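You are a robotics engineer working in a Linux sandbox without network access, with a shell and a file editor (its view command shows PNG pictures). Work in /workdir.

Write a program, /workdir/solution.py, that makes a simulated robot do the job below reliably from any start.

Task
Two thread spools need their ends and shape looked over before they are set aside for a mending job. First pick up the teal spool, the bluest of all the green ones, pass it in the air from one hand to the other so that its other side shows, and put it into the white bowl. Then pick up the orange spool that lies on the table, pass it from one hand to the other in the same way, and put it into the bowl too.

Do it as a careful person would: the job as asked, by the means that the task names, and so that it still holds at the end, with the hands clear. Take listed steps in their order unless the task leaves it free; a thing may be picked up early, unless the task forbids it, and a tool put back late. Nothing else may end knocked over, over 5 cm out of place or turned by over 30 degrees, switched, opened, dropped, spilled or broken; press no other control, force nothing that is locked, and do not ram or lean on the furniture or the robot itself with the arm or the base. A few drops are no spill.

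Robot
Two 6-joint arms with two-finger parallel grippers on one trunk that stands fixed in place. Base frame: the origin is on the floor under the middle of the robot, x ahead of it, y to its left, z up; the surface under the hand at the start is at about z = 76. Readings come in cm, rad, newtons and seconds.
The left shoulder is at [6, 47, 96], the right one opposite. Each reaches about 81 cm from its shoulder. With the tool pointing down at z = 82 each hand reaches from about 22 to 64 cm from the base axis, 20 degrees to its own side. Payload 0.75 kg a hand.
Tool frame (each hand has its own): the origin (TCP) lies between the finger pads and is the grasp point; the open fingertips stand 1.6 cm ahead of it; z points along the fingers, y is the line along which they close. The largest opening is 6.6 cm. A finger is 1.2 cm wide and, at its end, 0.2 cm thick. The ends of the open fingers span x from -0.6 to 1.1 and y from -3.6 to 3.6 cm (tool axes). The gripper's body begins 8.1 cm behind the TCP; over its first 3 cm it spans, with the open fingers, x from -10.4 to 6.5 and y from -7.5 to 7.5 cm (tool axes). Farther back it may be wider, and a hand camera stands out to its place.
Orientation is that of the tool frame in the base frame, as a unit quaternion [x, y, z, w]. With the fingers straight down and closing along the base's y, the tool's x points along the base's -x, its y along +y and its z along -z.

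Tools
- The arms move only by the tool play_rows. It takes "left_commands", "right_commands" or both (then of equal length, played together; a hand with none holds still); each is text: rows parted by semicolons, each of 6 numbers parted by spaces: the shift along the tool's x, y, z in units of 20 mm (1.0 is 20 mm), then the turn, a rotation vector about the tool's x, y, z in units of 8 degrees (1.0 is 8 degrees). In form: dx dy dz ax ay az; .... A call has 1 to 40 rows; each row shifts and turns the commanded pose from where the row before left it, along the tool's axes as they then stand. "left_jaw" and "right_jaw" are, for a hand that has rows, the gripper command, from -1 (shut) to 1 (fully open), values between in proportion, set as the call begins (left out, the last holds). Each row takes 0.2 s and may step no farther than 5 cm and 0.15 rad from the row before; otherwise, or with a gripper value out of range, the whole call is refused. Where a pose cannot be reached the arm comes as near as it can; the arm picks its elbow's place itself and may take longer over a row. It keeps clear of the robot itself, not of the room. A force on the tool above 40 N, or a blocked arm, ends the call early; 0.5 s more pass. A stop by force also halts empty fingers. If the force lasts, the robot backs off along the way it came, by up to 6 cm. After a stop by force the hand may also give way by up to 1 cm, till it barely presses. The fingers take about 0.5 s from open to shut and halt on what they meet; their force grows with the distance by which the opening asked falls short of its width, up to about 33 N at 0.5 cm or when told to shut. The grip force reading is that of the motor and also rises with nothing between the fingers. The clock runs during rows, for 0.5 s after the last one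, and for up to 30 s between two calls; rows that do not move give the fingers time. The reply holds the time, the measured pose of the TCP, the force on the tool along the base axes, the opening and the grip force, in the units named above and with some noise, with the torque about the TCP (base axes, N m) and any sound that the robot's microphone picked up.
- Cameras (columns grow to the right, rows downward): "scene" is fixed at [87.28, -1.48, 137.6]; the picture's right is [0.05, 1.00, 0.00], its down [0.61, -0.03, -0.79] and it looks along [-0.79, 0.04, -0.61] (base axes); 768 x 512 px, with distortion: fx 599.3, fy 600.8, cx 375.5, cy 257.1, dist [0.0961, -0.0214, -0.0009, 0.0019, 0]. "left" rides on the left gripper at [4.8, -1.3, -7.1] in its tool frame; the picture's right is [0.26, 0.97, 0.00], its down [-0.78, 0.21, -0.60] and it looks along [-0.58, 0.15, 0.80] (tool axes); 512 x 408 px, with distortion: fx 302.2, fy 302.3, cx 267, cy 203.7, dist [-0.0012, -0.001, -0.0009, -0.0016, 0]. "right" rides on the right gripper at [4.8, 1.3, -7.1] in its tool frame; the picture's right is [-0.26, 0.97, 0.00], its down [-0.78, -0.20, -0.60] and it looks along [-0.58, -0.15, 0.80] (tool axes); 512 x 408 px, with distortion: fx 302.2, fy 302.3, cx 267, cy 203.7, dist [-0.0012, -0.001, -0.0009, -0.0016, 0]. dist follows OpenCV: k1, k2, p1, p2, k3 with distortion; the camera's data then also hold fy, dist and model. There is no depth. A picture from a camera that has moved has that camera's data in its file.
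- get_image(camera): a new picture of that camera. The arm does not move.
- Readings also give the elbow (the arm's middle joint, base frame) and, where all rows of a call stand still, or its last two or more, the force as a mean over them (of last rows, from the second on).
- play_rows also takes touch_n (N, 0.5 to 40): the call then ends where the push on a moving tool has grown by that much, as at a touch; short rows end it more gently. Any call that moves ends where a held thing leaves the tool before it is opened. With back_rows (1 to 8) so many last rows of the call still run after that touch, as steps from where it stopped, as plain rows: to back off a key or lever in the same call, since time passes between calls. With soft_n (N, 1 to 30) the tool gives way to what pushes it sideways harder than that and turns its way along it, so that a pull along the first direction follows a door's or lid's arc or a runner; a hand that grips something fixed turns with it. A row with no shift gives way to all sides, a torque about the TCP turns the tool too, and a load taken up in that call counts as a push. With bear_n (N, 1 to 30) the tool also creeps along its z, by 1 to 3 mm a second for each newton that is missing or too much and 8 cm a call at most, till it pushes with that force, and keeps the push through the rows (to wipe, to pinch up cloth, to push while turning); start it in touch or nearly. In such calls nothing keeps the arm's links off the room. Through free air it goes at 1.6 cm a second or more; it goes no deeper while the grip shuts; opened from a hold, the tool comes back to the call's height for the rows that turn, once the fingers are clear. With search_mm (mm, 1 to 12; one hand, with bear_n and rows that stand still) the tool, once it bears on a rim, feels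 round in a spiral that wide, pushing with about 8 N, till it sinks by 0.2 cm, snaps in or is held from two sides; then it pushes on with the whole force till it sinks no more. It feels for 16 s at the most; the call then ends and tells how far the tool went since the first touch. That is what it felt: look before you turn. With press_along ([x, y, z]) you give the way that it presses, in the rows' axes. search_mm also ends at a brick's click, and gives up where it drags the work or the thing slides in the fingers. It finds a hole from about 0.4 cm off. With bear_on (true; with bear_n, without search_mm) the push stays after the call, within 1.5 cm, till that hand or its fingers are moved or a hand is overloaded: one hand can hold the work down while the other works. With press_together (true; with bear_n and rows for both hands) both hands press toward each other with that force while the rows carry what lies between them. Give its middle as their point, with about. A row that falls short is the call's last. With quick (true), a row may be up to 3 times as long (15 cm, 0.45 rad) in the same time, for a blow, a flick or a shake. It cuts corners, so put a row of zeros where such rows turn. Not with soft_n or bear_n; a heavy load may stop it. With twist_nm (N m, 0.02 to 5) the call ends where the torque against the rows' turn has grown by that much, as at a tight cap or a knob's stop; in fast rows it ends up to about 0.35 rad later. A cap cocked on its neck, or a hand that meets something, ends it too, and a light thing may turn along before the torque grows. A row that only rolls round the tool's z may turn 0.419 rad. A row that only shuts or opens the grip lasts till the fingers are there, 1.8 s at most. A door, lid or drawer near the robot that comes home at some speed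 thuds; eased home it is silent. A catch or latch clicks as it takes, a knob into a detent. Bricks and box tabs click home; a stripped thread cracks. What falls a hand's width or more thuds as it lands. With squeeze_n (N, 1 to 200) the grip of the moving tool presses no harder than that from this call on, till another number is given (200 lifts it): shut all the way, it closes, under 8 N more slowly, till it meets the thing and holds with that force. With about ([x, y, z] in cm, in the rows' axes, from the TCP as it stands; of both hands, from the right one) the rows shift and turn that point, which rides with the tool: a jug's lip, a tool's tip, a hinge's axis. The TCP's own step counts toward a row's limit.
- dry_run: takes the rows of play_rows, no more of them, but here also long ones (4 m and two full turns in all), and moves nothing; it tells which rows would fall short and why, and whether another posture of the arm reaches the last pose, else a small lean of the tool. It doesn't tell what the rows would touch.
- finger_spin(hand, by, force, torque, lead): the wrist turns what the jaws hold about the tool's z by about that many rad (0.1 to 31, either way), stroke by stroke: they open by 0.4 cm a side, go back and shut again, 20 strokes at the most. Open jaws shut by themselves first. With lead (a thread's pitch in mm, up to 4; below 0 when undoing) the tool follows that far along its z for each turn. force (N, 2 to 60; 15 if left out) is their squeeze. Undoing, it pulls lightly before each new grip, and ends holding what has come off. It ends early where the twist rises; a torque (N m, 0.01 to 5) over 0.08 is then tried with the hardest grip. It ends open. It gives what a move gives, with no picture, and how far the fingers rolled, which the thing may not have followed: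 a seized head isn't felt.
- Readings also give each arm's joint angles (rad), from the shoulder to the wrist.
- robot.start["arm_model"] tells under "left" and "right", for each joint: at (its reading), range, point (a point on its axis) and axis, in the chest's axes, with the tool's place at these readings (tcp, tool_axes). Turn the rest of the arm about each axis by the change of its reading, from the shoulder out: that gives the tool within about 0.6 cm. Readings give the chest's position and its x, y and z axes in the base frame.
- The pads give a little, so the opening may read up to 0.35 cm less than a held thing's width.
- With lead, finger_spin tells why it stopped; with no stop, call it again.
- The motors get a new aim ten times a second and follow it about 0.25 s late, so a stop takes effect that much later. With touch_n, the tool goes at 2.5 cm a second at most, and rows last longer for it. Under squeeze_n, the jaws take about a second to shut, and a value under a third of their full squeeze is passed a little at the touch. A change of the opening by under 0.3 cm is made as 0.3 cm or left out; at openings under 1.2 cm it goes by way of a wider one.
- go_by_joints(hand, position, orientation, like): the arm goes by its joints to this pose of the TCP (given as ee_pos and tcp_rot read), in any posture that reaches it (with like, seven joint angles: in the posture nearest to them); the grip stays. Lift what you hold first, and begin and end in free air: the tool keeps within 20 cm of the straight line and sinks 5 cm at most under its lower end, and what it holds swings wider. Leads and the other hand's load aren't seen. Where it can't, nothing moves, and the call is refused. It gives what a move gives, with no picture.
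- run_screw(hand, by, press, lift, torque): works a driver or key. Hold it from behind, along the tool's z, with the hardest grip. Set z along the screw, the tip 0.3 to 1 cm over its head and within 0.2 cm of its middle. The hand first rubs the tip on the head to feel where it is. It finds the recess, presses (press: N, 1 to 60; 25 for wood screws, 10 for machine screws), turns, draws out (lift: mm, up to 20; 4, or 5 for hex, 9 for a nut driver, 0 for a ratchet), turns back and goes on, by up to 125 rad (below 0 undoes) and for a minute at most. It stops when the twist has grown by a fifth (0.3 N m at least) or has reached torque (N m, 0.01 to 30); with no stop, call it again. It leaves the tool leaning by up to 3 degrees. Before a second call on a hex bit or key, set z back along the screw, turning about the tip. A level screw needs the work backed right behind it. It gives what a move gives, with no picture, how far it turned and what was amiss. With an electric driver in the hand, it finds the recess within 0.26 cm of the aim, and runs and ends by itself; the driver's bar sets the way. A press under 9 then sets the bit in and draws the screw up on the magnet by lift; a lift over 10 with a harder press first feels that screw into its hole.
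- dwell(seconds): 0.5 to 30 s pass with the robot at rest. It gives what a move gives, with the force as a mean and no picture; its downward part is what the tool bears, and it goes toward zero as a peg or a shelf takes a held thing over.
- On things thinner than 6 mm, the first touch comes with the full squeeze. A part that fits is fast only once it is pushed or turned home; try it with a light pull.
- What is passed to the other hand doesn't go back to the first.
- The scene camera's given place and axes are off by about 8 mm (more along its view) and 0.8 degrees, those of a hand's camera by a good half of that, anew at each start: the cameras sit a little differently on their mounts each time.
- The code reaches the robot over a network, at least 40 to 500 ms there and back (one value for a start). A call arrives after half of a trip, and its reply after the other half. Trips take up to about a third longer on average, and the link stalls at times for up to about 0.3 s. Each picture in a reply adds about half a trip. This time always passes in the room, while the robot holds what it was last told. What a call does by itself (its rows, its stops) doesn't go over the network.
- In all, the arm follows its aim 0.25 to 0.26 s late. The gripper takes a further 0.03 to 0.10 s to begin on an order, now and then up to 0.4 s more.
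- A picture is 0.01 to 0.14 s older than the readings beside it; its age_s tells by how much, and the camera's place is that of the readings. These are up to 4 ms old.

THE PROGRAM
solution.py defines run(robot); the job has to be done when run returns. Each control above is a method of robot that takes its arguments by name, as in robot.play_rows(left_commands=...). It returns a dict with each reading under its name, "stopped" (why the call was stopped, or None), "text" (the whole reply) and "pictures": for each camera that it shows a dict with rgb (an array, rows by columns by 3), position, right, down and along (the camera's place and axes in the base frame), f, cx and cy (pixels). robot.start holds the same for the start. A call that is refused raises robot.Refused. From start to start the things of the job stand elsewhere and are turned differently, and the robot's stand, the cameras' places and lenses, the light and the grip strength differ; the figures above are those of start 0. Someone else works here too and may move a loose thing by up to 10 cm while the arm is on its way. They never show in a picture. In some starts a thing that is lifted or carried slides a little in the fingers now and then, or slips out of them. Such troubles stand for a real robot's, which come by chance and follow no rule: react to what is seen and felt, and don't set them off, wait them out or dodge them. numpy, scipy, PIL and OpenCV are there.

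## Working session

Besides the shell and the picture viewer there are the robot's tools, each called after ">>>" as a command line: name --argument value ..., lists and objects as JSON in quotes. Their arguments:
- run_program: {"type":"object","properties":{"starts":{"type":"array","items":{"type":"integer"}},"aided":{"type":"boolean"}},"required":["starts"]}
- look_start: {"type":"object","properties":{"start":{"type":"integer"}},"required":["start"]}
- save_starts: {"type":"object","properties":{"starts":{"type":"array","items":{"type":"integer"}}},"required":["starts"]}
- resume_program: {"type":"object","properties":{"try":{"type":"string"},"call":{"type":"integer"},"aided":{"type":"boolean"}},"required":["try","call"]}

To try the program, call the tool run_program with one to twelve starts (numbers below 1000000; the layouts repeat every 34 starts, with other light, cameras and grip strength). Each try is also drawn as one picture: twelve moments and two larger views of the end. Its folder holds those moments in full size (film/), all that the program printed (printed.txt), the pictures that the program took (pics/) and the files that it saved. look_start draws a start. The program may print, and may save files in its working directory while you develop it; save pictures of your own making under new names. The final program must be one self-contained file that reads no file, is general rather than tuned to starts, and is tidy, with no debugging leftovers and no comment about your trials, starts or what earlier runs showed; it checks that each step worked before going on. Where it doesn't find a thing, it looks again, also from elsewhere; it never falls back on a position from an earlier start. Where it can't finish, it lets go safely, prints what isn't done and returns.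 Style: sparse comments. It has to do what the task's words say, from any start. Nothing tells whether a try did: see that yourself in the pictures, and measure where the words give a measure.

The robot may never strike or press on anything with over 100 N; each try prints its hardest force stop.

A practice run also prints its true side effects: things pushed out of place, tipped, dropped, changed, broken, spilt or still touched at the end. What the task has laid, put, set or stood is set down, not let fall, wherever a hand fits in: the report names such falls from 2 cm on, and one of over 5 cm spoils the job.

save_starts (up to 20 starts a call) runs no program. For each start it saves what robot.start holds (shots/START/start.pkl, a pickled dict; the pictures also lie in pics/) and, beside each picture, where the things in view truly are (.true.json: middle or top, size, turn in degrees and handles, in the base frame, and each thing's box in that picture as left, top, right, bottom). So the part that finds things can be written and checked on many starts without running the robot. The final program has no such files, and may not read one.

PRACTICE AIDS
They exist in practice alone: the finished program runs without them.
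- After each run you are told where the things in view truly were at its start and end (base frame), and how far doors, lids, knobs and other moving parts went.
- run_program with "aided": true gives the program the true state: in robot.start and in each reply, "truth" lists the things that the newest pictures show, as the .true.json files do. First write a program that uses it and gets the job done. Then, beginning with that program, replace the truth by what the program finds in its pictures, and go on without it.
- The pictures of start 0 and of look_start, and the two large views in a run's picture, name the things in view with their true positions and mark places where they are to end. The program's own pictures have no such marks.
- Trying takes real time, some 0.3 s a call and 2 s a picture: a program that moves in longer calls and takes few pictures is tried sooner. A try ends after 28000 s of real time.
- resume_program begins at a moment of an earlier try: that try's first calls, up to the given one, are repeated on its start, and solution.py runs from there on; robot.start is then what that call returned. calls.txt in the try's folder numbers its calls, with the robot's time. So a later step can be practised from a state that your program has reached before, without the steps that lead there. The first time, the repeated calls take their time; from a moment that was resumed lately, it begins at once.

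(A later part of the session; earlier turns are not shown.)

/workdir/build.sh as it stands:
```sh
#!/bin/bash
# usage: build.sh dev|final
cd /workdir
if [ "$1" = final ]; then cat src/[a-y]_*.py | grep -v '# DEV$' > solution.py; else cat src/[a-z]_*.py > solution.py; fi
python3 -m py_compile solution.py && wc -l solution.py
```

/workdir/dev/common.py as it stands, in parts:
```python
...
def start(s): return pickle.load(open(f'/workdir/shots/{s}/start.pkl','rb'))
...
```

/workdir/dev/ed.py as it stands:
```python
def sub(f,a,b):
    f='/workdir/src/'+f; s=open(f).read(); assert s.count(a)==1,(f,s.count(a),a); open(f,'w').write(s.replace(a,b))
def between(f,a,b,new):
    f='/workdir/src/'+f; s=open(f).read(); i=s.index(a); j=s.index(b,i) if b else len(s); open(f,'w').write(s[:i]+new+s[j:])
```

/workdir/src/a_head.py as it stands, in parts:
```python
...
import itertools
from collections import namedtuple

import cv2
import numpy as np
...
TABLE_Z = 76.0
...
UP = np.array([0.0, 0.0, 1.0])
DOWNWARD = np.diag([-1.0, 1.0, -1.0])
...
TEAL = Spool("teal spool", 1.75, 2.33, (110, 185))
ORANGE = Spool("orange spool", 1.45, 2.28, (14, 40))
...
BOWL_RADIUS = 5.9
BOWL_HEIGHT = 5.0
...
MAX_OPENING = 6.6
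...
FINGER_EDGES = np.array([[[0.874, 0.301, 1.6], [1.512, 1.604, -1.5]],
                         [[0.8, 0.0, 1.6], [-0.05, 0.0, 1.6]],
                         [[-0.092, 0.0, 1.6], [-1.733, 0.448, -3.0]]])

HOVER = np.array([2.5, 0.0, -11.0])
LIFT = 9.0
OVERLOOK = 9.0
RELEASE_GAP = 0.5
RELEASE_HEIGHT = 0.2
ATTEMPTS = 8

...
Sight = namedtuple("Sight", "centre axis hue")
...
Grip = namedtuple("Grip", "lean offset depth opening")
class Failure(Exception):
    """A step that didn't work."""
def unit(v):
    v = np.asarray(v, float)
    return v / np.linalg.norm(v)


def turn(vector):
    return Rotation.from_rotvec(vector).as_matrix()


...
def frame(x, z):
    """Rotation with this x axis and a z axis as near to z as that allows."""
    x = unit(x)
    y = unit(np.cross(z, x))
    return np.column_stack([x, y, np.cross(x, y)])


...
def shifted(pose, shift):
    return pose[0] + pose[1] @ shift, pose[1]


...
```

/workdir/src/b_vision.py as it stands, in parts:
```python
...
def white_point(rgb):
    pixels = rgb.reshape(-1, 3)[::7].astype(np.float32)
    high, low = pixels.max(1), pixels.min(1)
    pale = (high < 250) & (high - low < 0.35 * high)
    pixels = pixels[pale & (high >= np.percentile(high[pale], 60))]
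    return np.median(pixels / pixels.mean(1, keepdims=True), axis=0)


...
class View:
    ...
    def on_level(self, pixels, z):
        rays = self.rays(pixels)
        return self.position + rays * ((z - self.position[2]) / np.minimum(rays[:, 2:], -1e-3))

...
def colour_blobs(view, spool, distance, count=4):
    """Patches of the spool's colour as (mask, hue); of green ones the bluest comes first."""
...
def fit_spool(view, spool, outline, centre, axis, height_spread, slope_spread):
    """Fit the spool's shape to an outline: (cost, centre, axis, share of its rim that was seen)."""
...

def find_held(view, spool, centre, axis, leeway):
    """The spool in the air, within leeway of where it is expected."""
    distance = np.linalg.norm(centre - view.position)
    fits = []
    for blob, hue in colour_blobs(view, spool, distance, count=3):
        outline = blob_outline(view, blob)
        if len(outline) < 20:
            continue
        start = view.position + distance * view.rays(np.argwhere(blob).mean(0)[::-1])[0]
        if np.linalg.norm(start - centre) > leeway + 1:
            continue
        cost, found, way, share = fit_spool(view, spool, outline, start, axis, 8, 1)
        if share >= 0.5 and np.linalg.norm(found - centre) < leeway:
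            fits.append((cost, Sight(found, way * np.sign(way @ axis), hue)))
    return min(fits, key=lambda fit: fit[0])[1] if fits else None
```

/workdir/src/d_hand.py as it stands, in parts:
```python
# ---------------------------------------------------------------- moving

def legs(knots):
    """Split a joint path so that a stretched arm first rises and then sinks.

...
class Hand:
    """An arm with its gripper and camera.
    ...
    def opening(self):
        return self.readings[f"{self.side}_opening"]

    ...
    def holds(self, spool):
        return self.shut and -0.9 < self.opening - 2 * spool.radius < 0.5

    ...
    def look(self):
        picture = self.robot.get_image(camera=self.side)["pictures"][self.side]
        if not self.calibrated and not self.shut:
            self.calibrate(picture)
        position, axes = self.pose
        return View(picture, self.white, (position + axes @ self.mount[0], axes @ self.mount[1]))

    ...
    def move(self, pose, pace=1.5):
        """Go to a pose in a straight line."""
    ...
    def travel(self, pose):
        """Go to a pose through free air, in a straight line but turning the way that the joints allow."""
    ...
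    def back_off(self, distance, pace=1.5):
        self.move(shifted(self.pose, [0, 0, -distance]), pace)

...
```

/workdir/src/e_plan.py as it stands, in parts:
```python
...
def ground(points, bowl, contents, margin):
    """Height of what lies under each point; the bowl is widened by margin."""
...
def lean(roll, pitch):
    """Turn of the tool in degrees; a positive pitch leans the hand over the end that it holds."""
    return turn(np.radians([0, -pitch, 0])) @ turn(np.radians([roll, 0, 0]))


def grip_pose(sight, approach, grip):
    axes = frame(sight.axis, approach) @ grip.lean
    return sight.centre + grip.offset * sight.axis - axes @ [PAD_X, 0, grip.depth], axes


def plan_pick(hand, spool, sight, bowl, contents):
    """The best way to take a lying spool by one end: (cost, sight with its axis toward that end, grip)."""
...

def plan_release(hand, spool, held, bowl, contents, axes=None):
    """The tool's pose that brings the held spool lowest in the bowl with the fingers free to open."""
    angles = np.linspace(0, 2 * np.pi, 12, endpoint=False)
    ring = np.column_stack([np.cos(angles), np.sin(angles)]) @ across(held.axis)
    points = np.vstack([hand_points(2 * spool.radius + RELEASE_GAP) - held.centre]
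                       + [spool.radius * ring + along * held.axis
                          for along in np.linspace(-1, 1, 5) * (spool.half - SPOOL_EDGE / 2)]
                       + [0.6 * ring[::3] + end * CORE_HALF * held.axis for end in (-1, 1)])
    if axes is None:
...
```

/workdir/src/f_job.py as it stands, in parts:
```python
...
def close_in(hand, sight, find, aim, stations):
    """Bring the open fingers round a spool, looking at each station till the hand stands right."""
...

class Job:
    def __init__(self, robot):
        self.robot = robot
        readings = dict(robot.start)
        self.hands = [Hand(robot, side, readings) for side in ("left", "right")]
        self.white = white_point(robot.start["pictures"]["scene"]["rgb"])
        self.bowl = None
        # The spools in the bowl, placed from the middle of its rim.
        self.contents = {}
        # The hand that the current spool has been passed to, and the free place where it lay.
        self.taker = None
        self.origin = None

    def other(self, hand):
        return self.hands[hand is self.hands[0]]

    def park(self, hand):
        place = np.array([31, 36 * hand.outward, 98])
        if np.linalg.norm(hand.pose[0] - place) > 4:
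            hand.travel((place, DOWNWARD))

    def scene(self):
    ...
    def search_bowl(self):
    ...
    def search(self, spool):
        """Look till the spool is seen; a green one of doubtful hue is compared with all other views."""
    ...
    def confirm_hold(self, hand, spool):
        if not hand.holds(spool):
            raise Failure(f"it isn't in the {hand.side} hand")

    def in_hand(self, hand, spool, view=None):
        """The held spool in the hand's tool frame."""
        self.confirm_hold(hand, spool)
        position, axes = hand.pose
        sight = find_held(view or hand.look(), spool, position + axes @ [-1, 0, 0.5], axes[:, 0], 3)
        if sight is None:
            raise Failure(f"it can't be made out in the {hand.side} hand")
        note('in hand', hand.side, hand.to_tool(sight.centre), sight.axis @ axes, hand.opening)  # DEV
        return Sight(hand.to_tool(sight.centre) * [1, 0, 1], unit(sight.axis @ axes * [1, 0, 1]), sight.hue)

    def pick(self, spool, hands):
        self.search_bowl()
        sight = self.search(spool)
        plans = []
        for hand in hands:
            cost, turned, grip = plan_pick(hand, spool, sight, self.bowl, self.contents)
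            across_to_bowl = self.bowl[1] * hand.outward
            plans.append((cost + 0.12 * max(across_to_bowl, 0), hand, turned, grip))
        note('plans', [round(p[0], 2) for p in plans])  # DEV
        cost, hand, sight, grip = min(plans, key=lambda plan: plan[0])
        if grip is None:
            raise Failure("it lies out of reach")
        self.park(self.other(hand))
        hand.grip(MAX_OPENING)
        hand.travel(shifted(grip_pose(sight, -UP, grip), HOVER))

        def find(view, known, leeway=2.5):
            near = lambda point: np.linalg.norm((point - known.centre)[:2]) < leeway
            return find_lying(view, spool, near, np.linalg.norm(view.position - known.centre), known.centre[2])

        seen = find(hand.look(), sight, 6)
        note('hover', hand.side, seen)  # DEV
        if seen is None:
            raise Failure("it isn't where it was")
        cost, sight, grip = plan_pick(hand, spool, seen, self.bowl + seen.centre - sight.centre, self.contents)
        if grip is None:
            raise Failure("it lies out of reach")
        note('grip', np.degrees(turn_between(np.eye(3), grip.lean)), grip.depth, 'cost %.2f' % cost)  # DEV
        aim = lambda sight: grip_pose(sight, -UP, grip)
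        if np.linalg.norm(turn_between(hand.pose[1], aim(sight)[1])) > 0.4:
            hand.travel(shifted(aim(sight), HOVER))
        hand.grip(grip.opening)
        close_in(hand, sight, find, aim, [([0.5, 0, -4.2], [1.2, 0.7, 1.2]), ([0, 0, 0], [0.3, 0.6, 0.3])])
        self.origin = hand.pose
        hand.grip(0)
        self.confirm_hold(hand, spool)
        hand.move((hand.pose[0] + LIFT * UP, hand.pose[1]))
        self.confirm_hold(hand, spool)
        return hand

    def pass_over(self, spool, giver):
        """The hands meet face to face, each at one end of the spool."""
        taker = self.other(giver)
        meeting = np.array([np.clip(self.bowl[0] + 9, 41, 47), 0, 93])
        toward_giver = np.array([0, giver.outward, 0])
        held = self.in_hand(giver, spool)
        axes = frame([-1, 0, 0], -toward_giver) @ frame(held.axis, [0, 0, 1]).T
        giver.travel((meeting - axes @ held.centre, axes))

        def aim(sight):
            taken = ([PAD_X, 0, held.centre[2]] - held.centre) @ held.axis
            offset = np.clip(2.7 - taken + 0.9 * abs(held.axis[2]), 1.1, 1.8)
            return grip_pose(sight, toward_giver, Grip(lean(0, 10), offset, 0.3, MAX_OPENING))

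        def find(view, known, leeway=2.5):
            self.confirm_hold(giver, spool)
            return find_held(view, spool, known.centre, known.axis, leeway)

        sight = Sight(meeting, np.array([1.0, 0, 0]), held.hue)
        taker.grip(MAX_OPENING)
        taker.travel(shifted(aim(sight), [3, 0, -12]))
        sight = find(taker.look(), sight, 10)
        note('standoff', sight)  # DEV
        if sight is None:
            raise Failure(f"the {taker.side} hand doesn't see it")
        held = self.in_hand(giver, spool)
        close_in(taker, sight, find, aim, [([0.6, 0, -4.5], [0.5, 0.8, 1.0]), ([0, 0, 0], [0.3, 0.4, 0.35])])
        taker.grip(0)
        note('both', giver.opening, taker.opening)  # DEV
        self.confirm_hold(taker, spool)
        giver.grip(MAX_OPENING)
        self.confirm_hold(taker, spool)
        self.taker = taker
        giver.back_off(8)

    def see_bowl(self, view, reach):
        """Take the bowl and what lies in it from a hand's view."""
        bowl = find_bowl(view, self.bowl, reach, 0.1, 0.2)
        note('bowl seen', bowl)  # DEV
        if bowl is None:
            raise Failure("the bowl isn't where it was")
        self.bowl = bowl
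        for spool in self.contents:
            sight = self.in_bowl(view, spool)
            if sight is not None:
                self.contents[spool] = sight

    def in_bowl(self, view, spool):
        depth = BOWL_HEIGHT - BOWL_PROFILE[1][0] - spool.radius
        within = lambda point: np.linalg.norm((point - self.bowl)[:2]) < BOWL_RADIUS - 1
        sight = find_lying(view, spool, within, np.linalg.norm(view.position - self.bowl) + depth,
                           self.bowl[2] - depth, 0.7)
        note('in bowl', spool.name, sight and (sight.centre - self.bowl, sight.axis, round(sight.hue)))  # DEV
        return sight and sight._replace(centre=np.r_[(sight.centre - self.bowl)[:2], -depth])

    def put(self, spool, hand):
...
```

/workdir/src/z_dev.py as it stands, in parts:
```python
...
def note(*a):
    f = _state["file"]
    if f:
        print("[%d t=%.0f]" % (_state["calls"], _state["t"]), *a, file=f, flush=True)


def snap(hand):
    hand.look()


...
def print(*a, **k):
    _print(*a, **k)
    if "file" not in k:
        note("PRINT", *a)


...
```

```bash
cd /workdir/dev; cp -r ../src ../src_bak1; cat > e1.py <<'E'
from ed import *
sub('a_head.py','''HOVER = np.array([2.5, 0.0, -11.0])
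''','''HOVER = np.array([2.5, 0.0, -11.0])
MEETING_Z = 93.0
TAKER_LEAN = 10
''')
sub('a_head.py','ATTEMPTS = 8','ATTEMPTS = 10')
sub('b_vision.py','''        cost, found, way, share = fit_spool(view, spool, outline, start, axis, 8, 1)
        if share >= 0.5 and np.linalg.norm(found - centre) < leeway:
            fits.append((cost, Sight(found, way * np.sign(way @ axis), hue)))
''','''        for axis in axes:
            cost, found, way, share = fit_spool(view, spool, outline, start, axis, 8, 1)
            if share >= 0.5 and np.linalg.norm(found - centre) < leeway:
                fits.append((cost, Sight(found, way * np.sign(way @ axis), hue)))
''')
sub('b_vision.py','''def find_held(view, spool, centre, axis, leeway):
    """The spool in the air, within leeway of where it is expected."""''','''def find_held(view, spool, centre, axes, leeway):
    """The spool in the air, within leeway of a place and roughly along one of these axes."""''')
sub('c_bowl.py','''

# ---------------------------------------------------------------- moving
''','''

def shows_in_bowl(view, spool, bowl):
    """Whether the spool is seen through the bowl's opening."""
    for blob, _ in colour_blobs(view, spool, np.linalg.norm(view.position - bowl) + BOWL_HEIGHT):
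        spots = view.on_level(np.argwhere(blob)[:, ::-1], bowl[2])
        if np.mean(np.linalg.norm(spots - bowl, axis=1) < BOWL_RADIUS) > 0.8:
            return True
    return False


# ---------------------------------------------------------------- moving
''')
sub('e_plan.py','''def plan_release(hand''','''def plan_meeting(giver, held, place):
    """The giver's pose at the hand-over, the spool's axis toward its free end, and the taker's way in.

    Both arms share the spool's slant in the fingers; a steep one is taken up by pointing them downward.
    """
    slant = np.arcsin(-held.axis[2])
    setting = turn([0, np.pi / 2 * (slant > 0.95), 0]) @ turn(-giver.outward * (slant + np.radians(TAKER_LEAN)) / 2 * UP)
    axis, approach = setting[:, 0], giver.outward * setting[:, 1]
    axes = frame(-axis, -approach) @ frame(held.axis, UP).T
    return (place - axes @ held.centre, axes), axis, approach


def plan_release(hand''')
between('f_job.py','class Job:','    def other(self','''class Job:
    def __init__(self, robot):
        self.robot = robot
        readings = dict(robot.start)
        self.hands = [Hand(robot, side, readings) for side in ("left", "right")]
        self.white = white_point(robot.start["pictures"]["scene"]["rgb"])
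        self.bowl = None
        # The spools in the bowl, placed from the middle of its rim.
        self.contents = {}
        # The hand that the current spool has been passed to, and whether that has set it down in the bowl.
        self.taker = None
        self.laid = False

''')
sub('f_job.py','''        sight = find_held(view or hand.look(), spool, position + axes @ [-1, 0, 0.5], axes[:, 0], 3)
''','''        slants = [axes[:, 0], axes @ unit([1, 0, -2])]
        sight = find_held(view or hand.look(), spool, position + axes @ [-0.8, 0, 0.9], slants, 3)
''')
between('f_job.py','    def pick(self','        self.park(self.other(hand))\n        hand.grip(MAX_OPENING)','''    def choose_hand(self, spool, sight):
        """The hand that picks the spool up, with its plan. Once passed, it stays with the taker where that can reach it."""
        for hands in ([self.taker] if self.taker else [], self.hands):
            plans = []
            for hand in hands:
                cost, turned, grip = plan_pick(hand, spool, sight, self.bowl, self.contents)
                if grip is not None:
                    plans.append((cost + 0.12 * max(self.bowl[1] * hand.outward, 0), hand, turned, grip))
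            note('plans', [(p[1].side, round(float(p[0]), 2)) for p in plans])  # DEV
            if plans:
                return min(plans, key=lambda plan: plan[0])[1:]
        raise Failure("it lies out of reach")

    def pick(self, spool, sight):
        hand, sight, grip = self.choose_hand(spool, sight)
        self.laid = False
        if hand is not self.taker:
            self.taker = None
''')
sub('f_job.py','''        self.origin = hand.pose
''','')
between('f_job.py','    def pass_over(self','    def see_bowl','''    def pass_over(self, spool, giver):
        """The hands meet face to face, each at one end of the spool."""
        taker = self.other(giver)
        place = np.array([np.clip(self.bowl[0] + 9, 41, 47), 0, MEETING_Z])
        held = self.in_hand(giver, spool)
        for _ in range(3):
            pose, axis, approach = plan_meeting(giver, held, place)
            giver.travel(pose)
            before, held = held, self.in_hand(giver, spool)
            if held.axis @ before.axis > 0.97:
                break

        def aim(sight):
            free = (FINGER_EDGES[2, 0] - held.centre) @ held.axis
            grip = Grip(lean(0, TAKER_LEAN), np.clip(2.05 - free, 1.1, 1.8), 0.3, MAX_OPENING)
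            return grip_pose(sight, approach, grip)

        def find(view, known, leeway=2.5):
            self.confirm_hold(giver, spool)
            return find_held(view, spool, known.centre, [known.axis], leeway)

        sight = Sight(place, axis, held.hue)
        taker.grip(MAX_OPENING)
        taker.travel(shifted(aim(sight), [3, 0, -12]))
        sight = find(taker.look(), sight, 10)
        note('standoff', sight)  # DEV
        if sight is None:
            raise Failure(f"the {taker.side} hand doesn't see it")
        close_in(taker, sight, find, aim, [([0.6, 0, -4.5], [0.5, 0.8, 1.0]), ([0, 0, 0], [0.3, 0.4, 0.35])])
        taker.grip(0)
        note('both', giver.opening, taker.opening)  # DEV
        self.confirm_hold(taker, spool)
        self.taker = taker
        giver.grip(MAX_OPENING)
        self.confirm_hold(taker, spool)
        giver.back_off(8)

''')
between('f_job.py','''        self.confirm_hold(hand, spool)
        hand.grip(2 * spool.radius + RELEASE_GAP)''',None,'''        self.confirm_hold(hand, spool)
        hand.grip(2 * spool.radius + RELEASE_GAP)
        self.laid = True
        released = Sight(position + axes @ held.centre - self.bowl, axes @ held.axis, held.hue)
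        snap(hand)  # DEV
        hand.back_off(6, 0.8)
        hand.grip(MAX_OPENING)
        hand.move(shifted((self.bowl, axes), [1, 0, -OVERLOOK]))
        view = hand.look()
        self.see_bowl(view, 4)
        if not shows_in_bowl(view, spool, self.bowl):
            raise Failure("it isn't seen in the bowl")
        self.contents[spool] = self.in_bowl(view, spool) or released

    def holder(self, spool):
        return next((hand for hand in [self.taker, *self.hands] if hand and hand.holds(spool)), None)

    def regroup(self, spool):
        """After a step that failed: free the hands from the table, the bowl and each other."""
        holder = self.holder(spool)
        for hand in sorted(self.hands, key=lambda hand: hand is holder):
            position, axes = hand.pose
            low = position[2] < TABLE_Z + 10
            if hand is not holder:
                if hand.shut:
                    hand.grip(2 * spool.radius + 1)
                if low or (axes[2, 2] > -0.7 and abs(position[1]) < 8):
                    hand.back_off(8)
            elif low:
                hand.move((position + 8 * UP, axes))

    def bring(self, spool):
        """Pick, pass and put one spool, taking up again where a step fails."""
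        self.taker, self.laid = None, False
        for attempt in range(ATTEMPTS):
            try:
                if attempt:
                    self.regroup(spool)
                self.search_bowl()
                holder = self.holder(spool)
                if holder is None:
                    sight = self.search(spool)
                    if self.laid and np.linalg.norm((sight.centre - self.bowl)[:2]) < BOWL_RADIUS:
                        self.contents[spool] = sight._replace(centre=sight.centre - self.bowl)
                        return True
                    holder = self.pick(spool, sight)
                if self.taker is None:
                    self.pass_over(spool, holder)
                self.put(spool, self.taker)
                return True
            except Failure as failure:
                print(f"{spool.name}: {failure}")
        return False

    def set_aside(self, spool):
        """Lay a spool that is still held on the table, to the hand's side of the bowl."""
        self.regroup(spool)
        hand = self.holder(spool)
        if hand is not None:
            self.park(self.other(hand))
            place = np.array([36, hand.outward * max(22, hand.outward * self.bowl[1] + 14), TABLE_Z + spool.radius])
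            hand.travel((place + 12 * UP, DOWNWARD))
            hand.move((place + UP, DOWNWARD), 1.0)
            hand.grip(MAX_OPENING)
            hand.back_off(10)


def run(robot):
    job = Job(robot)
    left_to_do = list(itertools.dropwhile(job.bring, (TEAL, ORANGE)))
    for spool in left_to_do:
        print(f"Not done: the {spool.name} hasn't been passed over and put into the bowl.")
    endings = [partial(job.set_aside, spool) for spool in left_to_do[:1]] + [partial(job.park, hand) for hand in job.hands]
    for ending in endings:
        try:
            ending()
        except Failure as failure:
            print(f"While clearing the hands: {failure}")
''')
sub('a_head.py','from collections import namedtuple\n','from collections import namedtuple\nfrom functools import partial\n')
E
python3 e1.py; cd ..; ./build.sh dev
```

```text
1022 solution.pyTraceback (most recent call last):
  File "/workdir/dev/e1.py", line 19, in <module>
    sub('c_bowl.py','''
    ~~~^^^^^^^^^^^^^^^^
    
    
    ...<12 lines>...
    # ---------------------------------------------------------------- moving
    ^^^^^^^^^^^^^^^^^^^^^^^^^^^^^^^^^^^^^^^^^^^^^^^^^^^^^^^^^^^^^^^^^^^^^^^^^
    ''')
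    ^^^^
  File "/workdir/dev/ed.py", line 2, in sub
    f='/workdir/src/'+f; s=open(f).read(); assert s.count(a)==1,(f,s.count(a),a); open(f,'w').write(s.replace(a,b))
                                                  ^^^^^^^^^^^^^
AssertionError: ('/workdir/src/c_bowl.py', 0, '\n\n# ---------------------------------------------------------------- moving\n')
```

```bash
cd /workdir/dev; cp ../src_bak1/* ../src/; tail -c 200 ../src/c_bowl.py | cat -A | tail -5; python3 - <<'E'
s=open('e1.py').read()
a=s.index("sub('c_bowl.py'"); b=s.index("sub('e_plan.py'")
s=s[:a]+'''sub('c_bowl.py',\'\'\'    return view.position + (ground[spot] - view.position) / scale
\'\'\',\'\'\'    return view.position + (ground[spot] - view.position) / scale


def shows_in_bowl(view, spool, bowl):
    """Whether the spool is seen through the bowl's opening."""
    for blob, _ in colour_blobs(view, spool, np.linalg.norm(view.position - bowl) + BOWL_HEIGHT):
        spots = view.on_level(np.argwhere(blob)[:, ::-1], bowl[2])
        if np.mean(np.linalg.norm(spots - bowl, axis=1) < BOWL_RADIUS) > 0.8:
            return True
    return False
\'\'\')
'''+s[b:]
open('e1.py','w').write(s)
E
python3 e1.py; cd ..; ./build.sh dev
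```

```text
    if score < least_score or score < 0.35 * share:$
        return None$
    return view.position + (ground[spot] - view.position) / scale$
$
$
1078 solution.py
```

>>> run_program --starts '[0,1,2,4,5,8]' --aided true

```text
start 0: the program ran to its end; ended at 171 s after 89 calls; force stops 0; side effects: none; picture: runs/008_start0/film.png
truly, at the start (base frame, cm): thread spool middle [44.6, -8.4, 77.8], turned -60.0 degrees; damping bowl middle [32.9, 3.1, 78.6], turned -79.0 degrees; thread spool middle [44.5, 5.5, 77.4], turned -60.0 degrees; button middle [54.7, -21.2, 76.6], turned -90.0 degrees; button middle [55.8, -23.9, 76.6], turned -40.0 degrees; moss green thread spool middle [56.8, 17.8, 77.5], turned 34.0 degrees; button tray middle [57.0, -25.0, 76.9], turned -87.0 degrees; button middle [58.9, -21.6, 76.6], turned 60.0 degrees; button middle [54.9, -28.7, 76.6], turned 10.0 degrees; button middle [57.4, -26.2, 76.6], turned 110.0 degrees; forest green thread spool middle [59.6, 19.5, 77.5], turned 33.0 degrees; forest green thread spool middle [60.1, 9.4, 77.5], turned 33.0 degrees; taped bottle green thread spool middle [60.9, 1.6, 77.7], turned 34.0 degrees; leaf green thread spool middle [64.0, -3.1, 77.7], turned 33.0 degrees; button middle [59.2, -28.8, 76.6], turned 160.0 degrees; lint roller middle [61.9, 29.6, 78.5], turned 1.0 degrees
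truly, at the end (base frame, cm): thread spool middle [32.5, 4.3, 78.6], turned -78.0 degrees; damping bowl middle [32.8, 3.0, 78.6], turned -84.0 degrees; thread spool middle [33.7, 1.2, 78.5], turned 96.0 degrees; tailors chalk middle [55.2, -36.9, 76.3], turned -70.0 degrees; button middle [54.9, -28.7, 76.6], turned 10.0 degrees; felt patch middle [57.0, 38.5, 76.1], turned -85.0 degrees; lint roller middle [61.9, 29.6, 78.5], turned 1.0 degrees; button middle [55.8, -23.9, 76.6], turned -40.0 degrees; button middle [54.7, -21.2, 76.6], turned -90.0 degrees; button middle [57.4, -26.2, 76.6], turned 110.0 degrees; button tray middle [57.0, -25.0, 76.9], turned -87.0 degrees; button middle [59.2, -28.8, 76.6], turned 160.0 degrees; moss green thread spool middle [56.8, 17.8, 77.5], turned 34.0 degrees; button middle [58.9, -21.6, 76.6], turned 60.0 degrees; tape dispenser middle [67.0, -38.0, 78.7], turned -8.0 degrees; sticky tape roll middle [69.2, -38.3, 80.5], turned -8.0 degrees
truly, parts that move: lint roller drum turns from 0 (shut) to 360 (open) degrees: 0 at the start, 0 to 0 on the way, 0 at the end; snap press lever turns from 0 (shut) to 32 (open) degrees: -0 at the start, -0 to -0 on the way, -0 at the end; press ram slides from 0 (shut) to 39 (open) mm: -0 at the start, -0 to -0 on the way, -0 at the end

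start 1: the program ran to its end; ended at 183 s after 93 calls; force stops 0; side effects: none; picture: runs/008_start1/film.png
truly, at the start (base frame, cm): thread spool middle [49.6, -8.4, 77.8], turned -60.0 degrees; damping bowl middle [35.8, 8.4, 78.6], turned 59.0 degrees; thread spool middle [49.5, 5.5, 77.4], turned -60.0 degrees; button middle [59.7, -21.2, 76.6], turned -90.0 degrees; button middle [60.8, -23.9, 76.6], turned -40.0 degrees; button middle [59.9, -28.7, 76.6], turned 10.0 degrees; button tray middle [62.0, -25.0, 76.9], turned -87.0 degrees; button middle [62.4, -26.2, 76.6], turned 110.0 degrees; button middle [63.9, -21.6, 76.6], turned 60.0 degrees; button middle [64.2, -28.8, 76.6], turned 160.0 degrees; moss green thread spool middle [61.8, 17.8, 77.5], turned 34.0 degrees; tailors chalk middle [60.2, -36.9, 76.3], turned -70.0 degrees; forest green thread spool middle [64.6, 19.5, 77.5], turned 33.0 degrees; forest green thread spool middle [65.1, 9.4, 77.5], turned 33.0 degrees; taped bottle green thread spool middle [65.9, 1.6, 77.7], turned 34.0 degrees; leaf green thread spool middle [69.0, -3.1, 77.7], turned 33.0 degrees
truly, at the end (base frame, cm): thread spool middle [35.7, 9.4, 78.5], turned -92.0 degrees; damping bowl middle [35.6, 8.4, 78.6], turned 57.0 degrees; thread spool middle [35.2, 6.1, 78.7], turned -87.0 degrees; tailors chalk middle [60.2, -36.9, 76.3], turned -70.0 degrees; button middle [59.9, -28.7, 76.6], turned 10.0 degrees; felt patch middle [62.1, 38.5, 76.1], turned -85.0 degrees; button middle [60.8, -23.9, 76.6], turned -40.0 degrees; button middle [62.4, -26.2, 76.6], turned 110.0 degrees; lint roller middle [66.9, 29.6, 78.5], turned 1.0 degrees; button tray middle [62.0, -25.0, 76.9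], turned -87.0 degrees; button middle [64.2, -28.8, 76.6], turned 160.0 degrees; moss green thread spool middle [61.8, 17.8, 77.5], turned 34.0 degrees; button middle [63.9, -21.6, 76.6], turned 60.0 degrees; forest green thread spool middle [64.6, 19.5, 77.5], turned 33.0 degrees; power switch middle [65.6, 56.1, 79.6], slid to 0.0 (shut 0.0, open 2.2)
truly, parts that move: power switch slides from 0 (shut) to 22 (open) mm: 0 at the start, 0 to 0 on the way, 0 at the end; lint roller drum turns from 0 (shut) to 360 (open) degrees: 0 at the start, 0 to 0 on the way, 0 at the end; stitch length dial turns from -60 (shut) to 60 (open) degrees: -20 at the start, -20 to -20 on the way, -20 at the end; stitch pattern dial turns from -60 (shut) to 60 (open) degrees: -60 at the start, -60 to -60 on the way, -60 at the end

start 2: the program ran to its end; ended at 387 s after 199 calls; force stops 0; side effects: damping bowl was pushed out of place; damping bowl is still touched; spool c1 is still touched; spool orange does not stay where it was left; picture: runs/008_start2/film.png
truly, at the start (base frame, cm): thread spool middle [44.6, -13.4, 77.8], turned -60.0 degrees; damping bowl middle [29.3, -4.1, 78.6], turned -169.0 degrees; thread spool middle [44.5, 0.5, 77.4], turned -60.0 degrees; moss green thread spool middle [56.8, 12.8, 77.5], turned 34.0 degrees; forest green thread spool middle [59.6, 14.5, 77.5], turned 33.0 degrees; lint roller middle [61.9, 24.6, 78.5], turned 1.0 degrees; forest green thread spool middle [60.1, 4.4, 77.5], turned 33.0 degrees; button middle [54.7, -26.2, 76.6], turned -90.0 degrees; forest green thread spool middle [62.8, 5.8, 77.5], turned 33.0 degrees; button middle [55.8, -28.9, 76.6], turned -40.0 degrees; taped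 bottle green thread spool middle [60.9, -3.4, 77.7], turned 34.0 degrees; button tray middle [57.0, -30.0, 76.9], turned -87.0 degrees; button middle [58.9, -26.6, 76.6], turned 60.0 degrees; button middle [54.9, -33.7, 76.6], turned 10.0 degrees; taped forest green thread spool middle [65.4, 7.6, 77.6], turned 33.0 degrees; felt patch middle [57.1, 33.5, 76.1], turned -85.0 degrees
truly, at the end (base frame, cm): thread spool middle [29.7, 40.6, 97.2], turned -39.0 degrees; damping bowl middle [30.4, 38.2, 96.2], turned -121.0 degrees; thread spool middle [31.2, 37.0, 95.8], turned -103.0 degrees; button middle [54.9, -33.7, 76.6], turned 10.0 degrees; tailors chalk middle [55.2, -41.9, 76.3], turned -70.0 degrees; button middle [54.7, -26.2, 76.6], turned -90.0 degrees; button middle [55.8, -28.9, 76.6], turned -40.0 degrees; felt patch middle [57.1, 33.5, 76.1], turned -85.0 degrees; button tray middle [57.0, -30.0, 76.9], turned -87.0 degrees; button middle [57.4, -31.2, 76.6], turned 110.0 degrees; button middle [59.2, -33.8, 76.6], turned 160.0 degrees; button middle [58.9, -26.6, 76.6], turned 60.0 degrees; lint roller middle [61.9, 24.6, 78.5], turned 1.0 degrees; moss green thread spool middle [56.8, 12.8, 77.5], turned 34.0 degrees; forest green thread spool middle [59.6, 14.5, 77.5], turned 33.0 degrees; tape dispenser middle [67.0, -43.0, 78.7], turned -8.0 degrees
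truly, parts that move: stitch pattern dial turns from -60 (shut) to 60 (open) degrees: -60 at the start, -60 to -60 on the way, -60 at the end; power switch slides from 0 (shut) to 22 (open) mm: 0 at the start, 0 to 0 on the way, 0 at the end; lint roller drum turns from 0 (shut) to 360 (open) degrees: 0 at the start, 0 to 0 on the way, 0 at the end; stitch length dial turns from -60 (shut) to 60 (open) degrees: -20 at the start, -20 to -20 on the way, -20 at the end; handwheel turns from 0 (shut) to 360 (open) degrees: -0 at the start, -0 to -0 on the way, -0 at the end; bobbin winder lever slides from 0 (shut) to 20 (open) mm: 0 at the start, 0 to 0 on the way, 0 at the end
orange spool: the left hand can't reach there
orange spool: it isn't seen in the bowl
orange spool: the bowl wasn't found
orange spool: the bowl wasn't found
orange spool: the bowl wasn't found
orange spool: the bowl wasn't found
orange spool: the bowl wasn't found
orange spool: the bowl wasn't found
orange spool: the bowl wasn't found
orange spool: the bowl wasn't found
Not done: the orange spool hasn't been passed over and put into the bowl.

start 4: the program ran to its end; ended at 164 s after 87 calls; force stops 0; side effects: none; picture: runs/008_start4/film.png
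truly, at the start (base frame, cm): thread spool middle [49.6, -8.4, 77.8], turned -60.0 degrees; damping bowl middle [36.3, 2.2, 78.6], turned -135.0 degrees; thread spool middle [49.5, 5.5, 77.4], turned -60.0 degrees; moss green thread spool middle [61.8, 17.8, 77.5], turned 34.0 degrees; forest green thread spool middle [64.6, 19.5, 77.5], turned 33.0 degrees; forest green thread spool middle [65.1, 9.4, 77.5], turned 33.0 degrees; lint roller middle [66.9, 29.6, 78.5], turned 1.0 degrees; forest green thread spool middle [67.8, 10.8, 77.5], turned 33.0 degrees; taped bottle green thread spool middle [65.9, 1.6, 77.7], turned 34.0 degrees; button middle [59.7, -21.2, 76.6], turned -90.0 degrees; button middle [60.8, -23.9, 76.6], turned -40.0 degrees
truly, at the end (base frame, cm): thread spool middle [36.3, 3.6, 78.6], turned -87.0 degrees; damping bowl middle [36.2, 2.3, 78.6], turned -138.0 degrees; thread spool middle [36.8, 0.2, 78.6], turned 86.0 degrees; tailors chalk middle [60.2, -36.9, 76.3], turned -70.0 degrees; button middle [59.9, -28.7, 76.6], turned 10.0 degrees; button middle [60.8, -23.9, 76.6], turned -40.0 degrees; button middle [59.7, -21.2, 76.6], turned -90.0 degrees; button middle [62.4, -26.2, 76.6], turned 110.0 degrees; lint roller middle [66.9, 29.6, 78.5], turned 1.0 degrees; button tray middle [62.0, -25.0, 76.9], turned -87.0 degrees; button middle [64.2, -28.8, 76.6], turned 160.0 degrees; button middle [63.9, -21.6, 76.6], turned 60.0 degrees
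truly, parts that move: lint roller drum turns from 0 (shut) to 360 (open) degrees: 0 at the start, 0 to 0 on the way, 0 at the end; press ram slides from 0 (shut) to 39 (open) mm: -0 at the start, -0 to -0 on the way, -0 at the end

start 5: the program ran to its end; ended at 154 s after 86 calls; force stops 0; side effects: none; picture: runs/008_start5/film.png
truly, at the start (base frame, cm): thread spool middle [44.6, -3.4, 77.8], turned -60.0 degrees; damping bowl middle [31.3, 6.7, 78.6], turned -133.0 degrees; thread spool middle [44.5, 10.5, 77.4], turned -60.0 degrees; button middle [54.7, -16.2, 76.6], turned -90.0 degrees; button middle [55.8, -18.9, 76.6], turned -40.0 degrees; button middle [54.9, -23.7, 76.6], turned 10.0 degrees; button tray middle [57.0, -20.0, 76.9], turned -87.0 degrees; moss green thread spool middle [56.8, 22.8, 77.5], turned 34.0 degrees; button middle [58.9, -16.6, 76.6], turned 60.0 degrees; button middle [57.4, -21.2, 76.6], turned 110.0 degrees; forest green thread spool middle [59.6, 24.5, 77.5], turned 33.0 degrees; button middle [59.2, -23.8, 76.6], turned 160.0 degrees; lint roller middle [61.9, 34.6, 78.5], turned 1.0 degrees; forest green thread spool middle [60.1, 14.4, 77.5], turned 33.0 degrees; tailors chalk middle [55.2, -31.9, 76.3], turned -70.0 degrees; taped bottle green thread spool middle [60.9, 6.6, 77.7], turned 34.0 degrees
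truly, at the end (base frame, cm): thread spool middle [31.4, 8.0, 78.5], turned -90.0 degrees; damping bowl middle [31.4, 7.0, 78.6], turned -131.0 degrees; thread spool middle [30.8, 4.8, 78.7], turned -99.0 degrees; tailors chalk middle [55.2, -31.9, 76.3], turned -70.0 degrees; button middle [54.9, -23.7, 76.6], turned 10.0 degrees; button middle [55.8, -18.9, 76.6], turned -40.0 degrees; button middle [57.4, -21.2, 76.6], turned 110.0 degrees; button tray middle [57.0, -20.0, 76.9], turned -87.0 degrees; button middle [59.2, -23.8, 76.6], turned 160.0 degrees; button middle [54.7, -16.2, 76.6], turned -90.0 degrees; button middle [58.9, -16.6, 76.6], turned 60.0 degrees; tape dispenser middle [67.0, -33.0, 78.7], turned -8.0 degrees; pressing mat middle [55.0, -62.0, 76.6], turned -89.0 degrees; linen square middle [55.4, -62.3, 77.3], its own corners [[42.0, -50.2, 77.3], [42.8, -73.9, 77.4], [67.1, -73.6, 77.3], [66.4, -49.9, 77.4]], 100% lying open; sponge middle [66.5, -42.0, 77.6]; sticky tape roll middle [69.2, -33.3, 80.5], turned -8.0 degrees
truly, parts that move: lint roller drum turns from 0 (shut) to 360 (open) degrees: 0 at the start, 0 to 0 on the way, 0 at the end; snap press lever turns from 0 (shut) to 32 (open) degrees: -0 at the start, -0 to -0 on the way, -0 at the end; press ram slides from 0 (shut) to 39 (open) mm: -0 at the start, -0 to -0 on the way, -0 at the end

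start 8: the program ran to its end; ended at 361 s after 206 calls; force stops 0; side effects: damping bowl was pushed out of place; damping bowl is still touched; spool c1 is still touched; picture: runs/008_start8/film.png
truly, at the start (base frame, cm): thread spool middle [44.6, -8.4, 77.8], turned -60.0 degrees; damping bowl middle [29.7, 9.1, 78.6], turned 101.0 degrees; thread spool middle [44.5, 5.5, 77.4], turned -60.0 degrees; moss green thread spool middle [56.8, 17.8, 77.5], turned 34.0 degrees; button middle [54.7, -21.2, 76.6], turned -90.0 degrees; forest green thread spool middle [59.6, 19.5, 77.5], turned 33.0 degrees; button middle [55.8, -23.9, 76.6], turned -40.0 degrees; forest green thread spool middle [60.1, 9.4, 77.5], turned 33.0 degrees; button middle [58.9, -21.6, 76.6], turned 60.0 degrees; button tray middle [57.0, -25.0, 76.9], turned -87.0 degrees; taped bottle green thread spool middle [60.9, 1.6, 77.7], turned 34.0 degrees; button middle [54.9, -28.7, 76.6], turned 10.0 degrees; lint roller middle [61.9, 29.6, 78.5], turned 1.0 degrees; button middle [57.4, -26.2, 76.6], turned 110.0 degrees; forest green thread spool middle [62.8, 10.8, 77.5], turned 33.0 degrees; leaf green thread spool middle [64.0, -3.1, 77.7], turned 33.0 degrees
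truly, at the end (base frame, cm): thread spool middle [30.6, 40.6, 97.1], turned -82.0 degrees; damping bowl middle [30.9, 38.0, 96.1], turned 98.0 degrees; thread spool middle [31.5, 37.3, 95.7], turned -73.0 degrees; tailors chalk middle [55.2, -36.9, 76.3], turned -70.0 degrees; button middle [54.9, -28.7, 76.6], turned 10.0 degrees; felt patch middle [57.0, 38.5, 76.1], turned -85.0 degrees; button middle [55.8, -23.9, 76.6], turned -40.0 degrees; button middle [54.7, -21.2, 76.6], turned -90.0 degrees; button middle [57.4, -26.2, 76.6], turned 110.0 degrees; lint roller middle [61.9, 29.6, 78.5], turned 1.0 degrees; button tray middle [57.0, -25.0, 76.9], turned -87.0 degrees; button middle [59.2, -28.8, 76.6], turned 160.0 degrees; moss green thread spool middle [56.8, 17.8, 77.5], turned 34.0 degrees; button middle [58.9, -21.6, 76.6], turned 60.0 degrees; forest green thread spool middle [59.6, 19.5, 77.5], turned 33.0 degrees; tape dispenser middle [67.0, -38.0, 78.7], turned -8.0 degrees
truly, parts that move: stitch length dial turns from -60 (shut) to 60 (open) degrees: -20 at the start, -20 to -20 on the way, -20 at the end; power switch slides from 0 (shut) to 22 (open) mm: 0 at the start, 0 to 0 on the way, 0 at the end; lint roller drum turns from 0 (shut) to 360 (open) degrees: 0 at the start, 0 to 0 on the way, 0 at the end; stitch pattern dial turns from -60 (shut) to 60 (open) degrees: -60 at the start, -60 to -60 on the way, -60 at the end; handwheel turns from 0 (shut) to 360 (open) degrees: -0 at the start, -0 to -0 on the way, -0 at the end
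teal spool: the bowl isn't where it was
orange spool: it isn't seen in the bowl
orange spool: the bowl wasn't found
orange spool: the bowl wasn't found
orange spool: the bowl wasn't found
orange spool: the bowl wasn't found
orange spool: the bowl wasn't found
orange spool: the bowl wasn't found
orange spool: the bowl wasn't found
orange spool: the bowl wasn't found
orange spool: the bowl wasn't found
Not done: the orange spool hasn't been passed over and put into the bowl.
```

```bash
cd /workdir; for s in 2 8; do echo "== $s"; grep -n "" runs/008_start$s/notes.txt | sed -e "s/'thread', //g" -e "s/'dampin', /B/" | awk -F'[][]' '{split($2,a," "); if (a[1]>=66 && a[1]<=100) print}' | cut -c1-200 | head -48; done
```

```text
== 2
68:[67 t=122]    truth right [([30.1, -3.4, 78.5]), (B[29.5, -3.7, 78.6]), ([44.1, 0.5, 85.0])]
69:[67 t=122] in hand right [-0.67 -0.04  1.09] [ 0.94 -0.01 -0.35] 2.73
70:[69 t=127]    truth right [([30.1, -3.4, 78.5]), (B[29.5, -3.7, 78.6]), ([43.7, -2.1, 93.7])]
71:[69 t=127] in hand right [-0.61 -0.02  1.11] [ 0.93 -0.01 -0.36] 2.73
72:[72 t=136]    truth left [([30.1, -3.4, 78.5]), (B[29.5, -3.7, 78.6]), ([43.6, -2.2, 93.8])]
73:[72 t=136] standoff Sight(centre=array([41.28, -3.05, 92.25]), axis=array([ 0.95,  0.3 , -0.04]), hue=22.6446533203125)
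74:[74 t=140]    truth left [([30.1, -3.4, 78.5]), (B[29.5, -3.7, 78.6]), ([43.5, -2.2, 93.9])]
75:[74 t=140] station [0.6, 0, -4.5] miss [0.7  0.35 0.43] centre [41.68 -3.23 92.79] axis [ 1.   -0.01 -0.09] hue 22
76:[76 t=142]    truth left [([30.1, -3.4, 78.5]), (B[29.5, -3.7, 78.6]), ([43.5, -2.2, 93.9])]
77:[76 t=142] station [0.6, 0, -4.5] miss [ 0.36 -0.11 -0.21] centre [41.76 -3.1  92.74] axis [ 0.99  0.01 -0.15] hue 22
78:[78 t=144]    truth left [([30.1, -3.4, 78.5]), (B[29.5, -3.7, 78.6]), ([43.5, -2.2, 94.0])]
79:[78 t=144] station [0, 0, 0] miss [0.14 0.24 0.06] centre [41.97 -3.05 92.93] axis [ 0.99 -0.   -0.13] hue 21
80:[79 t=146] both 2.73 2.73
81:[83 t=155]    truth left [([30.1, -3.4, 78.5]), (B[29.5, -3.7, 78.6]), ([43.6, -2.3, 93.8])]
82:[83 t=155] in hand left [-1.31  0.01  0.6 ] [ 0.99  0.   -0.12] 2.73
83:[86 t=170]    truth left [([30.1, -3.4, 78.5]), (B[29.5, -3.7, 78.6]), ([27.1, 0.3, 88.3])]
84:[86 t=170] in hand left [-1.33  0.02  0.62] [ 0.99  0.   -0.12] 2.73
85:[86 t=170] bowl score 0.53 share 0.44 scale 0.98
86:[86 t=170] bowl seen [29.96 -3.68 80.68]
87:[86 t=170] in bowl teal spool (array([ 0.6 ,  0.4 , -2.47]), array([-0.65,  0.76, -0.01]), 154)
88:[86 t=170] PRINT orange spool: the left hand can't reach there
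89:[87 t=170]    truth scene [([30.1, -3.4, 78.5]), (B[29.5, -3.7, 78.6]), ([27.1, 0.3, 88.3])]
90:[87 t=170] bowl score 0.69 share 0.95 scale 0.95
91:[87 t=170] bowl from afar [31.14 -3.72 81.  ]
92:[88 t=170]    truth left [([30.1, -3.4, 78.5]), (B[29.5, -3.7, 78.6]), ([27.1, 0.3, 88.3])]
93:[88 t=170] in hand left [-1.33  0.03  0.63] [ 0.99  0.   -0.11] 2.73
94:[90 t=175]    truth left [([30.1, -3.4, 78.5]), (B[29.5, -3.7, 78.6]), ([29.0, 0.1, 89.0])]
95:[90 t=175] in hand left [-1.32  0.02  0.63] [ 0.99  0.   -0.12] 2.73
96:[90 t=175] bowl score 0.65 share 0.55 scale 0.97
97:[90 t=175] bowl seen [30.04 -3.68 80.49]
98:[90 t=175] in bowl teal spool (array([ 0.57,  0.44, -2.63]), array([-0.64,  0.76,  0.02]), 153)
99:[92 t=185]    truth left [([30.1, -3.4, 78.5]), (B[29.5, -3.7, 78.6]), ([28.9, -6.0, 84.4])]
100:[92 t=185] in hand left [-1.37  0.02  0.7 ] [ 1.   0.  -0.1] 2.73
101:[92 t=185] bowl score 0.42 share 0.54 scale 0.90
102:[92 t=185] bowl seen [30.17 -3.74 79.32]
103:[92 t=185] in bowl teal spool (array([ 0.36,  0.51, -1.33]), array([ 0.66, -0.75, -0.01]), 155)
104:[92 t=185] release at [-1.35 -2.4  -0.93] x [-0.71  0.71  0.  ] z [-0.19 -0.19 -0.96]
105:[95 t=192] release miss [ 0.07 -0.53  1.03]
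106:[96 t=192]    truth left [([30.1, -3.2, 78.5]), (B[29.5, -3.9, 78.6]), ([28.9, -6.6, 80.3])]
107:[98 t=194]    truth left [([30.4, -2.6, 78.6]), (B[29.7, -3.3, 78.6]), ([28.7, -6.2, 79.4])]
== 8
76:[67 t=112]    truth right [([29.6, 10.3, 78.5]), (B[29.6, 9.2, 78.6]), ([44.7, 5.3, 85.4])]
77:[67 t=112] in hand right [-0.8  -0.02  1.04] [ 0.87 -0.03 -0.5 ] 2.76
78:[69 t=118]    truth right [([29.6, 10.3, 78.5]), (B[29.6, 9.2, 78.6]), ([42.1, -1.2, 93.0])]
79:[69 t=118] in hand right [-0.81 -0.01  1.14] [ 0.88 -0.04 -0.48] 2.76
80:[72 t=126]    truth left [([29.6, 10.3, 78.5]), (B[29.6, 9.2, 78.6]), ([42.0, -1.3, 93.1])]
81:[72 t=126] standoff Sight(centre=array([38.66, -2.48, 91.18]), axis=array([0.93, 0.36, 0.03]), hue=25.724987030029297)
82:[74 t=130]    truth left [([29.6, 10.3, 78.5]), (B[29.6, 9.2, 78.6]), ([42.0, -1.3, 93.2])]
83:[74 t=130] station [0.6, 0, -4.5] miss [1.   1.   0.92] centre [39.1  -3.06 92.09] axis [ 1.    0.   -0.02] hue 26
84:[76 t=132]    truth left [([29.6, 10.3, 78.5]), (B[29.6, 9.2, 78.6]), ([42.0, -1.2, 93.2])]
85:[76 t=132] station [0.6, 0, -4.5] miss [-0.01 -0.1  -0.7 ] centre [39.3  -2.59 91.9 ] axis [ 0.97  0.01 -0.24] hue 25
86:[78 t=134]    truth left [([29.6, 10.3, 78.5]), (B[29.6, 9.2, 78.6]), ([42.0, -1.2, 93.2])]
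87:[78 t=134] station [0, 0, 0] miss [0.1  0.28 0.08] centre [39.52 -2.63 92.24] axis [ 0.99  0.   -0.14] hue 23
88:[79 t=135] both 2.76 2.73
89:[83 t=144]    truth left [([29.6, 10.3, 78.5]), (B[29.6, 9.2, 78.6]), ([42.1, -1.3, 93.0])]
90:[83 t=144] in hand left [-1.27  0.01  0.66] [ 0.99  0.   -0.11] 2.73
91:[85 t=151]    truth left [([29.6, 10.3, 78.5]), (B[29.6, 9.2, 78.6]), ([31.9, 11.2, 89.0])]
92:[85 t=151] in hand left [-1.3   0.02  0.73] [ 0.99  0.   -0.11] 2.73
93:[85 t=151] bowl score 0.33 share 0.35 scale 0.99
94:[85 t=151] bowl seen [30.13  9.72 80.84]
95:[85 t=151] in bowl teal spool (array([-0.08,  1.  , -3.16]), array([ 1.  , -0.01,  0.08]), 155)
96:[87 t=154]    truth left [([29.6, 10.3, 78.5]), (B[29.6, 9.2, 78.6]), ([30.6, 7.5, 84.9])]
97:[87 t=154] in hand left [-1.29  0.02  0.71] [ 0.99 -0.   -0.11] 2.73
98:[87 t=154] bowl score 0.37 share 0.48 scale 0.92
99:[87 t=154] bowl seen [29.86  9.72 79.8 ]
100:[87 t=154] in bowl teal spool None
101:[87 t=154] release at [ 0.45 -2.4  -1.6 ] x [-0.98  0.    0.17] z [-0.17 -0.14 -0.98]
102:[90 t=161] release miss [-0.12 -0.2   0.64]
103:[91 t=161]    truth left [([29.5, 10.9, 78.5]), (B[29.5, 9.8, 78.6]), ([30.3, 7.3, 79.4])]
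104:[93 t=162]    truth left [([29.5, 11.2, 78.6]), (B[29.5, 10.0, 78.6]), ([29.9, 7.4, 78.9])]
105:[97 t=173]    truth left [([30.8, 15.5, 87.5]), (B[30.8, 13.4, 87.2]), ([31.1, 11.7, 87.1])]
106:[97 t=173] bowl score 0.22 share 0.53 scale 0.92
107:[97 t=173] bowl seen [31.77  8.85 78.38]
108:[97 t=173] in bowl teal spool None
109:[97 t=173] PRINT orange spool: it isn't seen in the bowl
110:[98 t=173]    truth scene [([30.7, 15.6, 87.6]), (B[30.7, 13.5, 87.2]), ([31.1, 11.8, 87.1])]
111:[98 t=173] bowl score 0.40 share 0.54 scale 0.96
112:[100 t=177]    truth scene [([31.1, 40.5, 97.5]), (B[31.1, 38.2, 96.9]), ([31.7, 36.7, 96.6])]
113:[100 t=177] bowl score 0.22 share 1.00 scale 1.04
```

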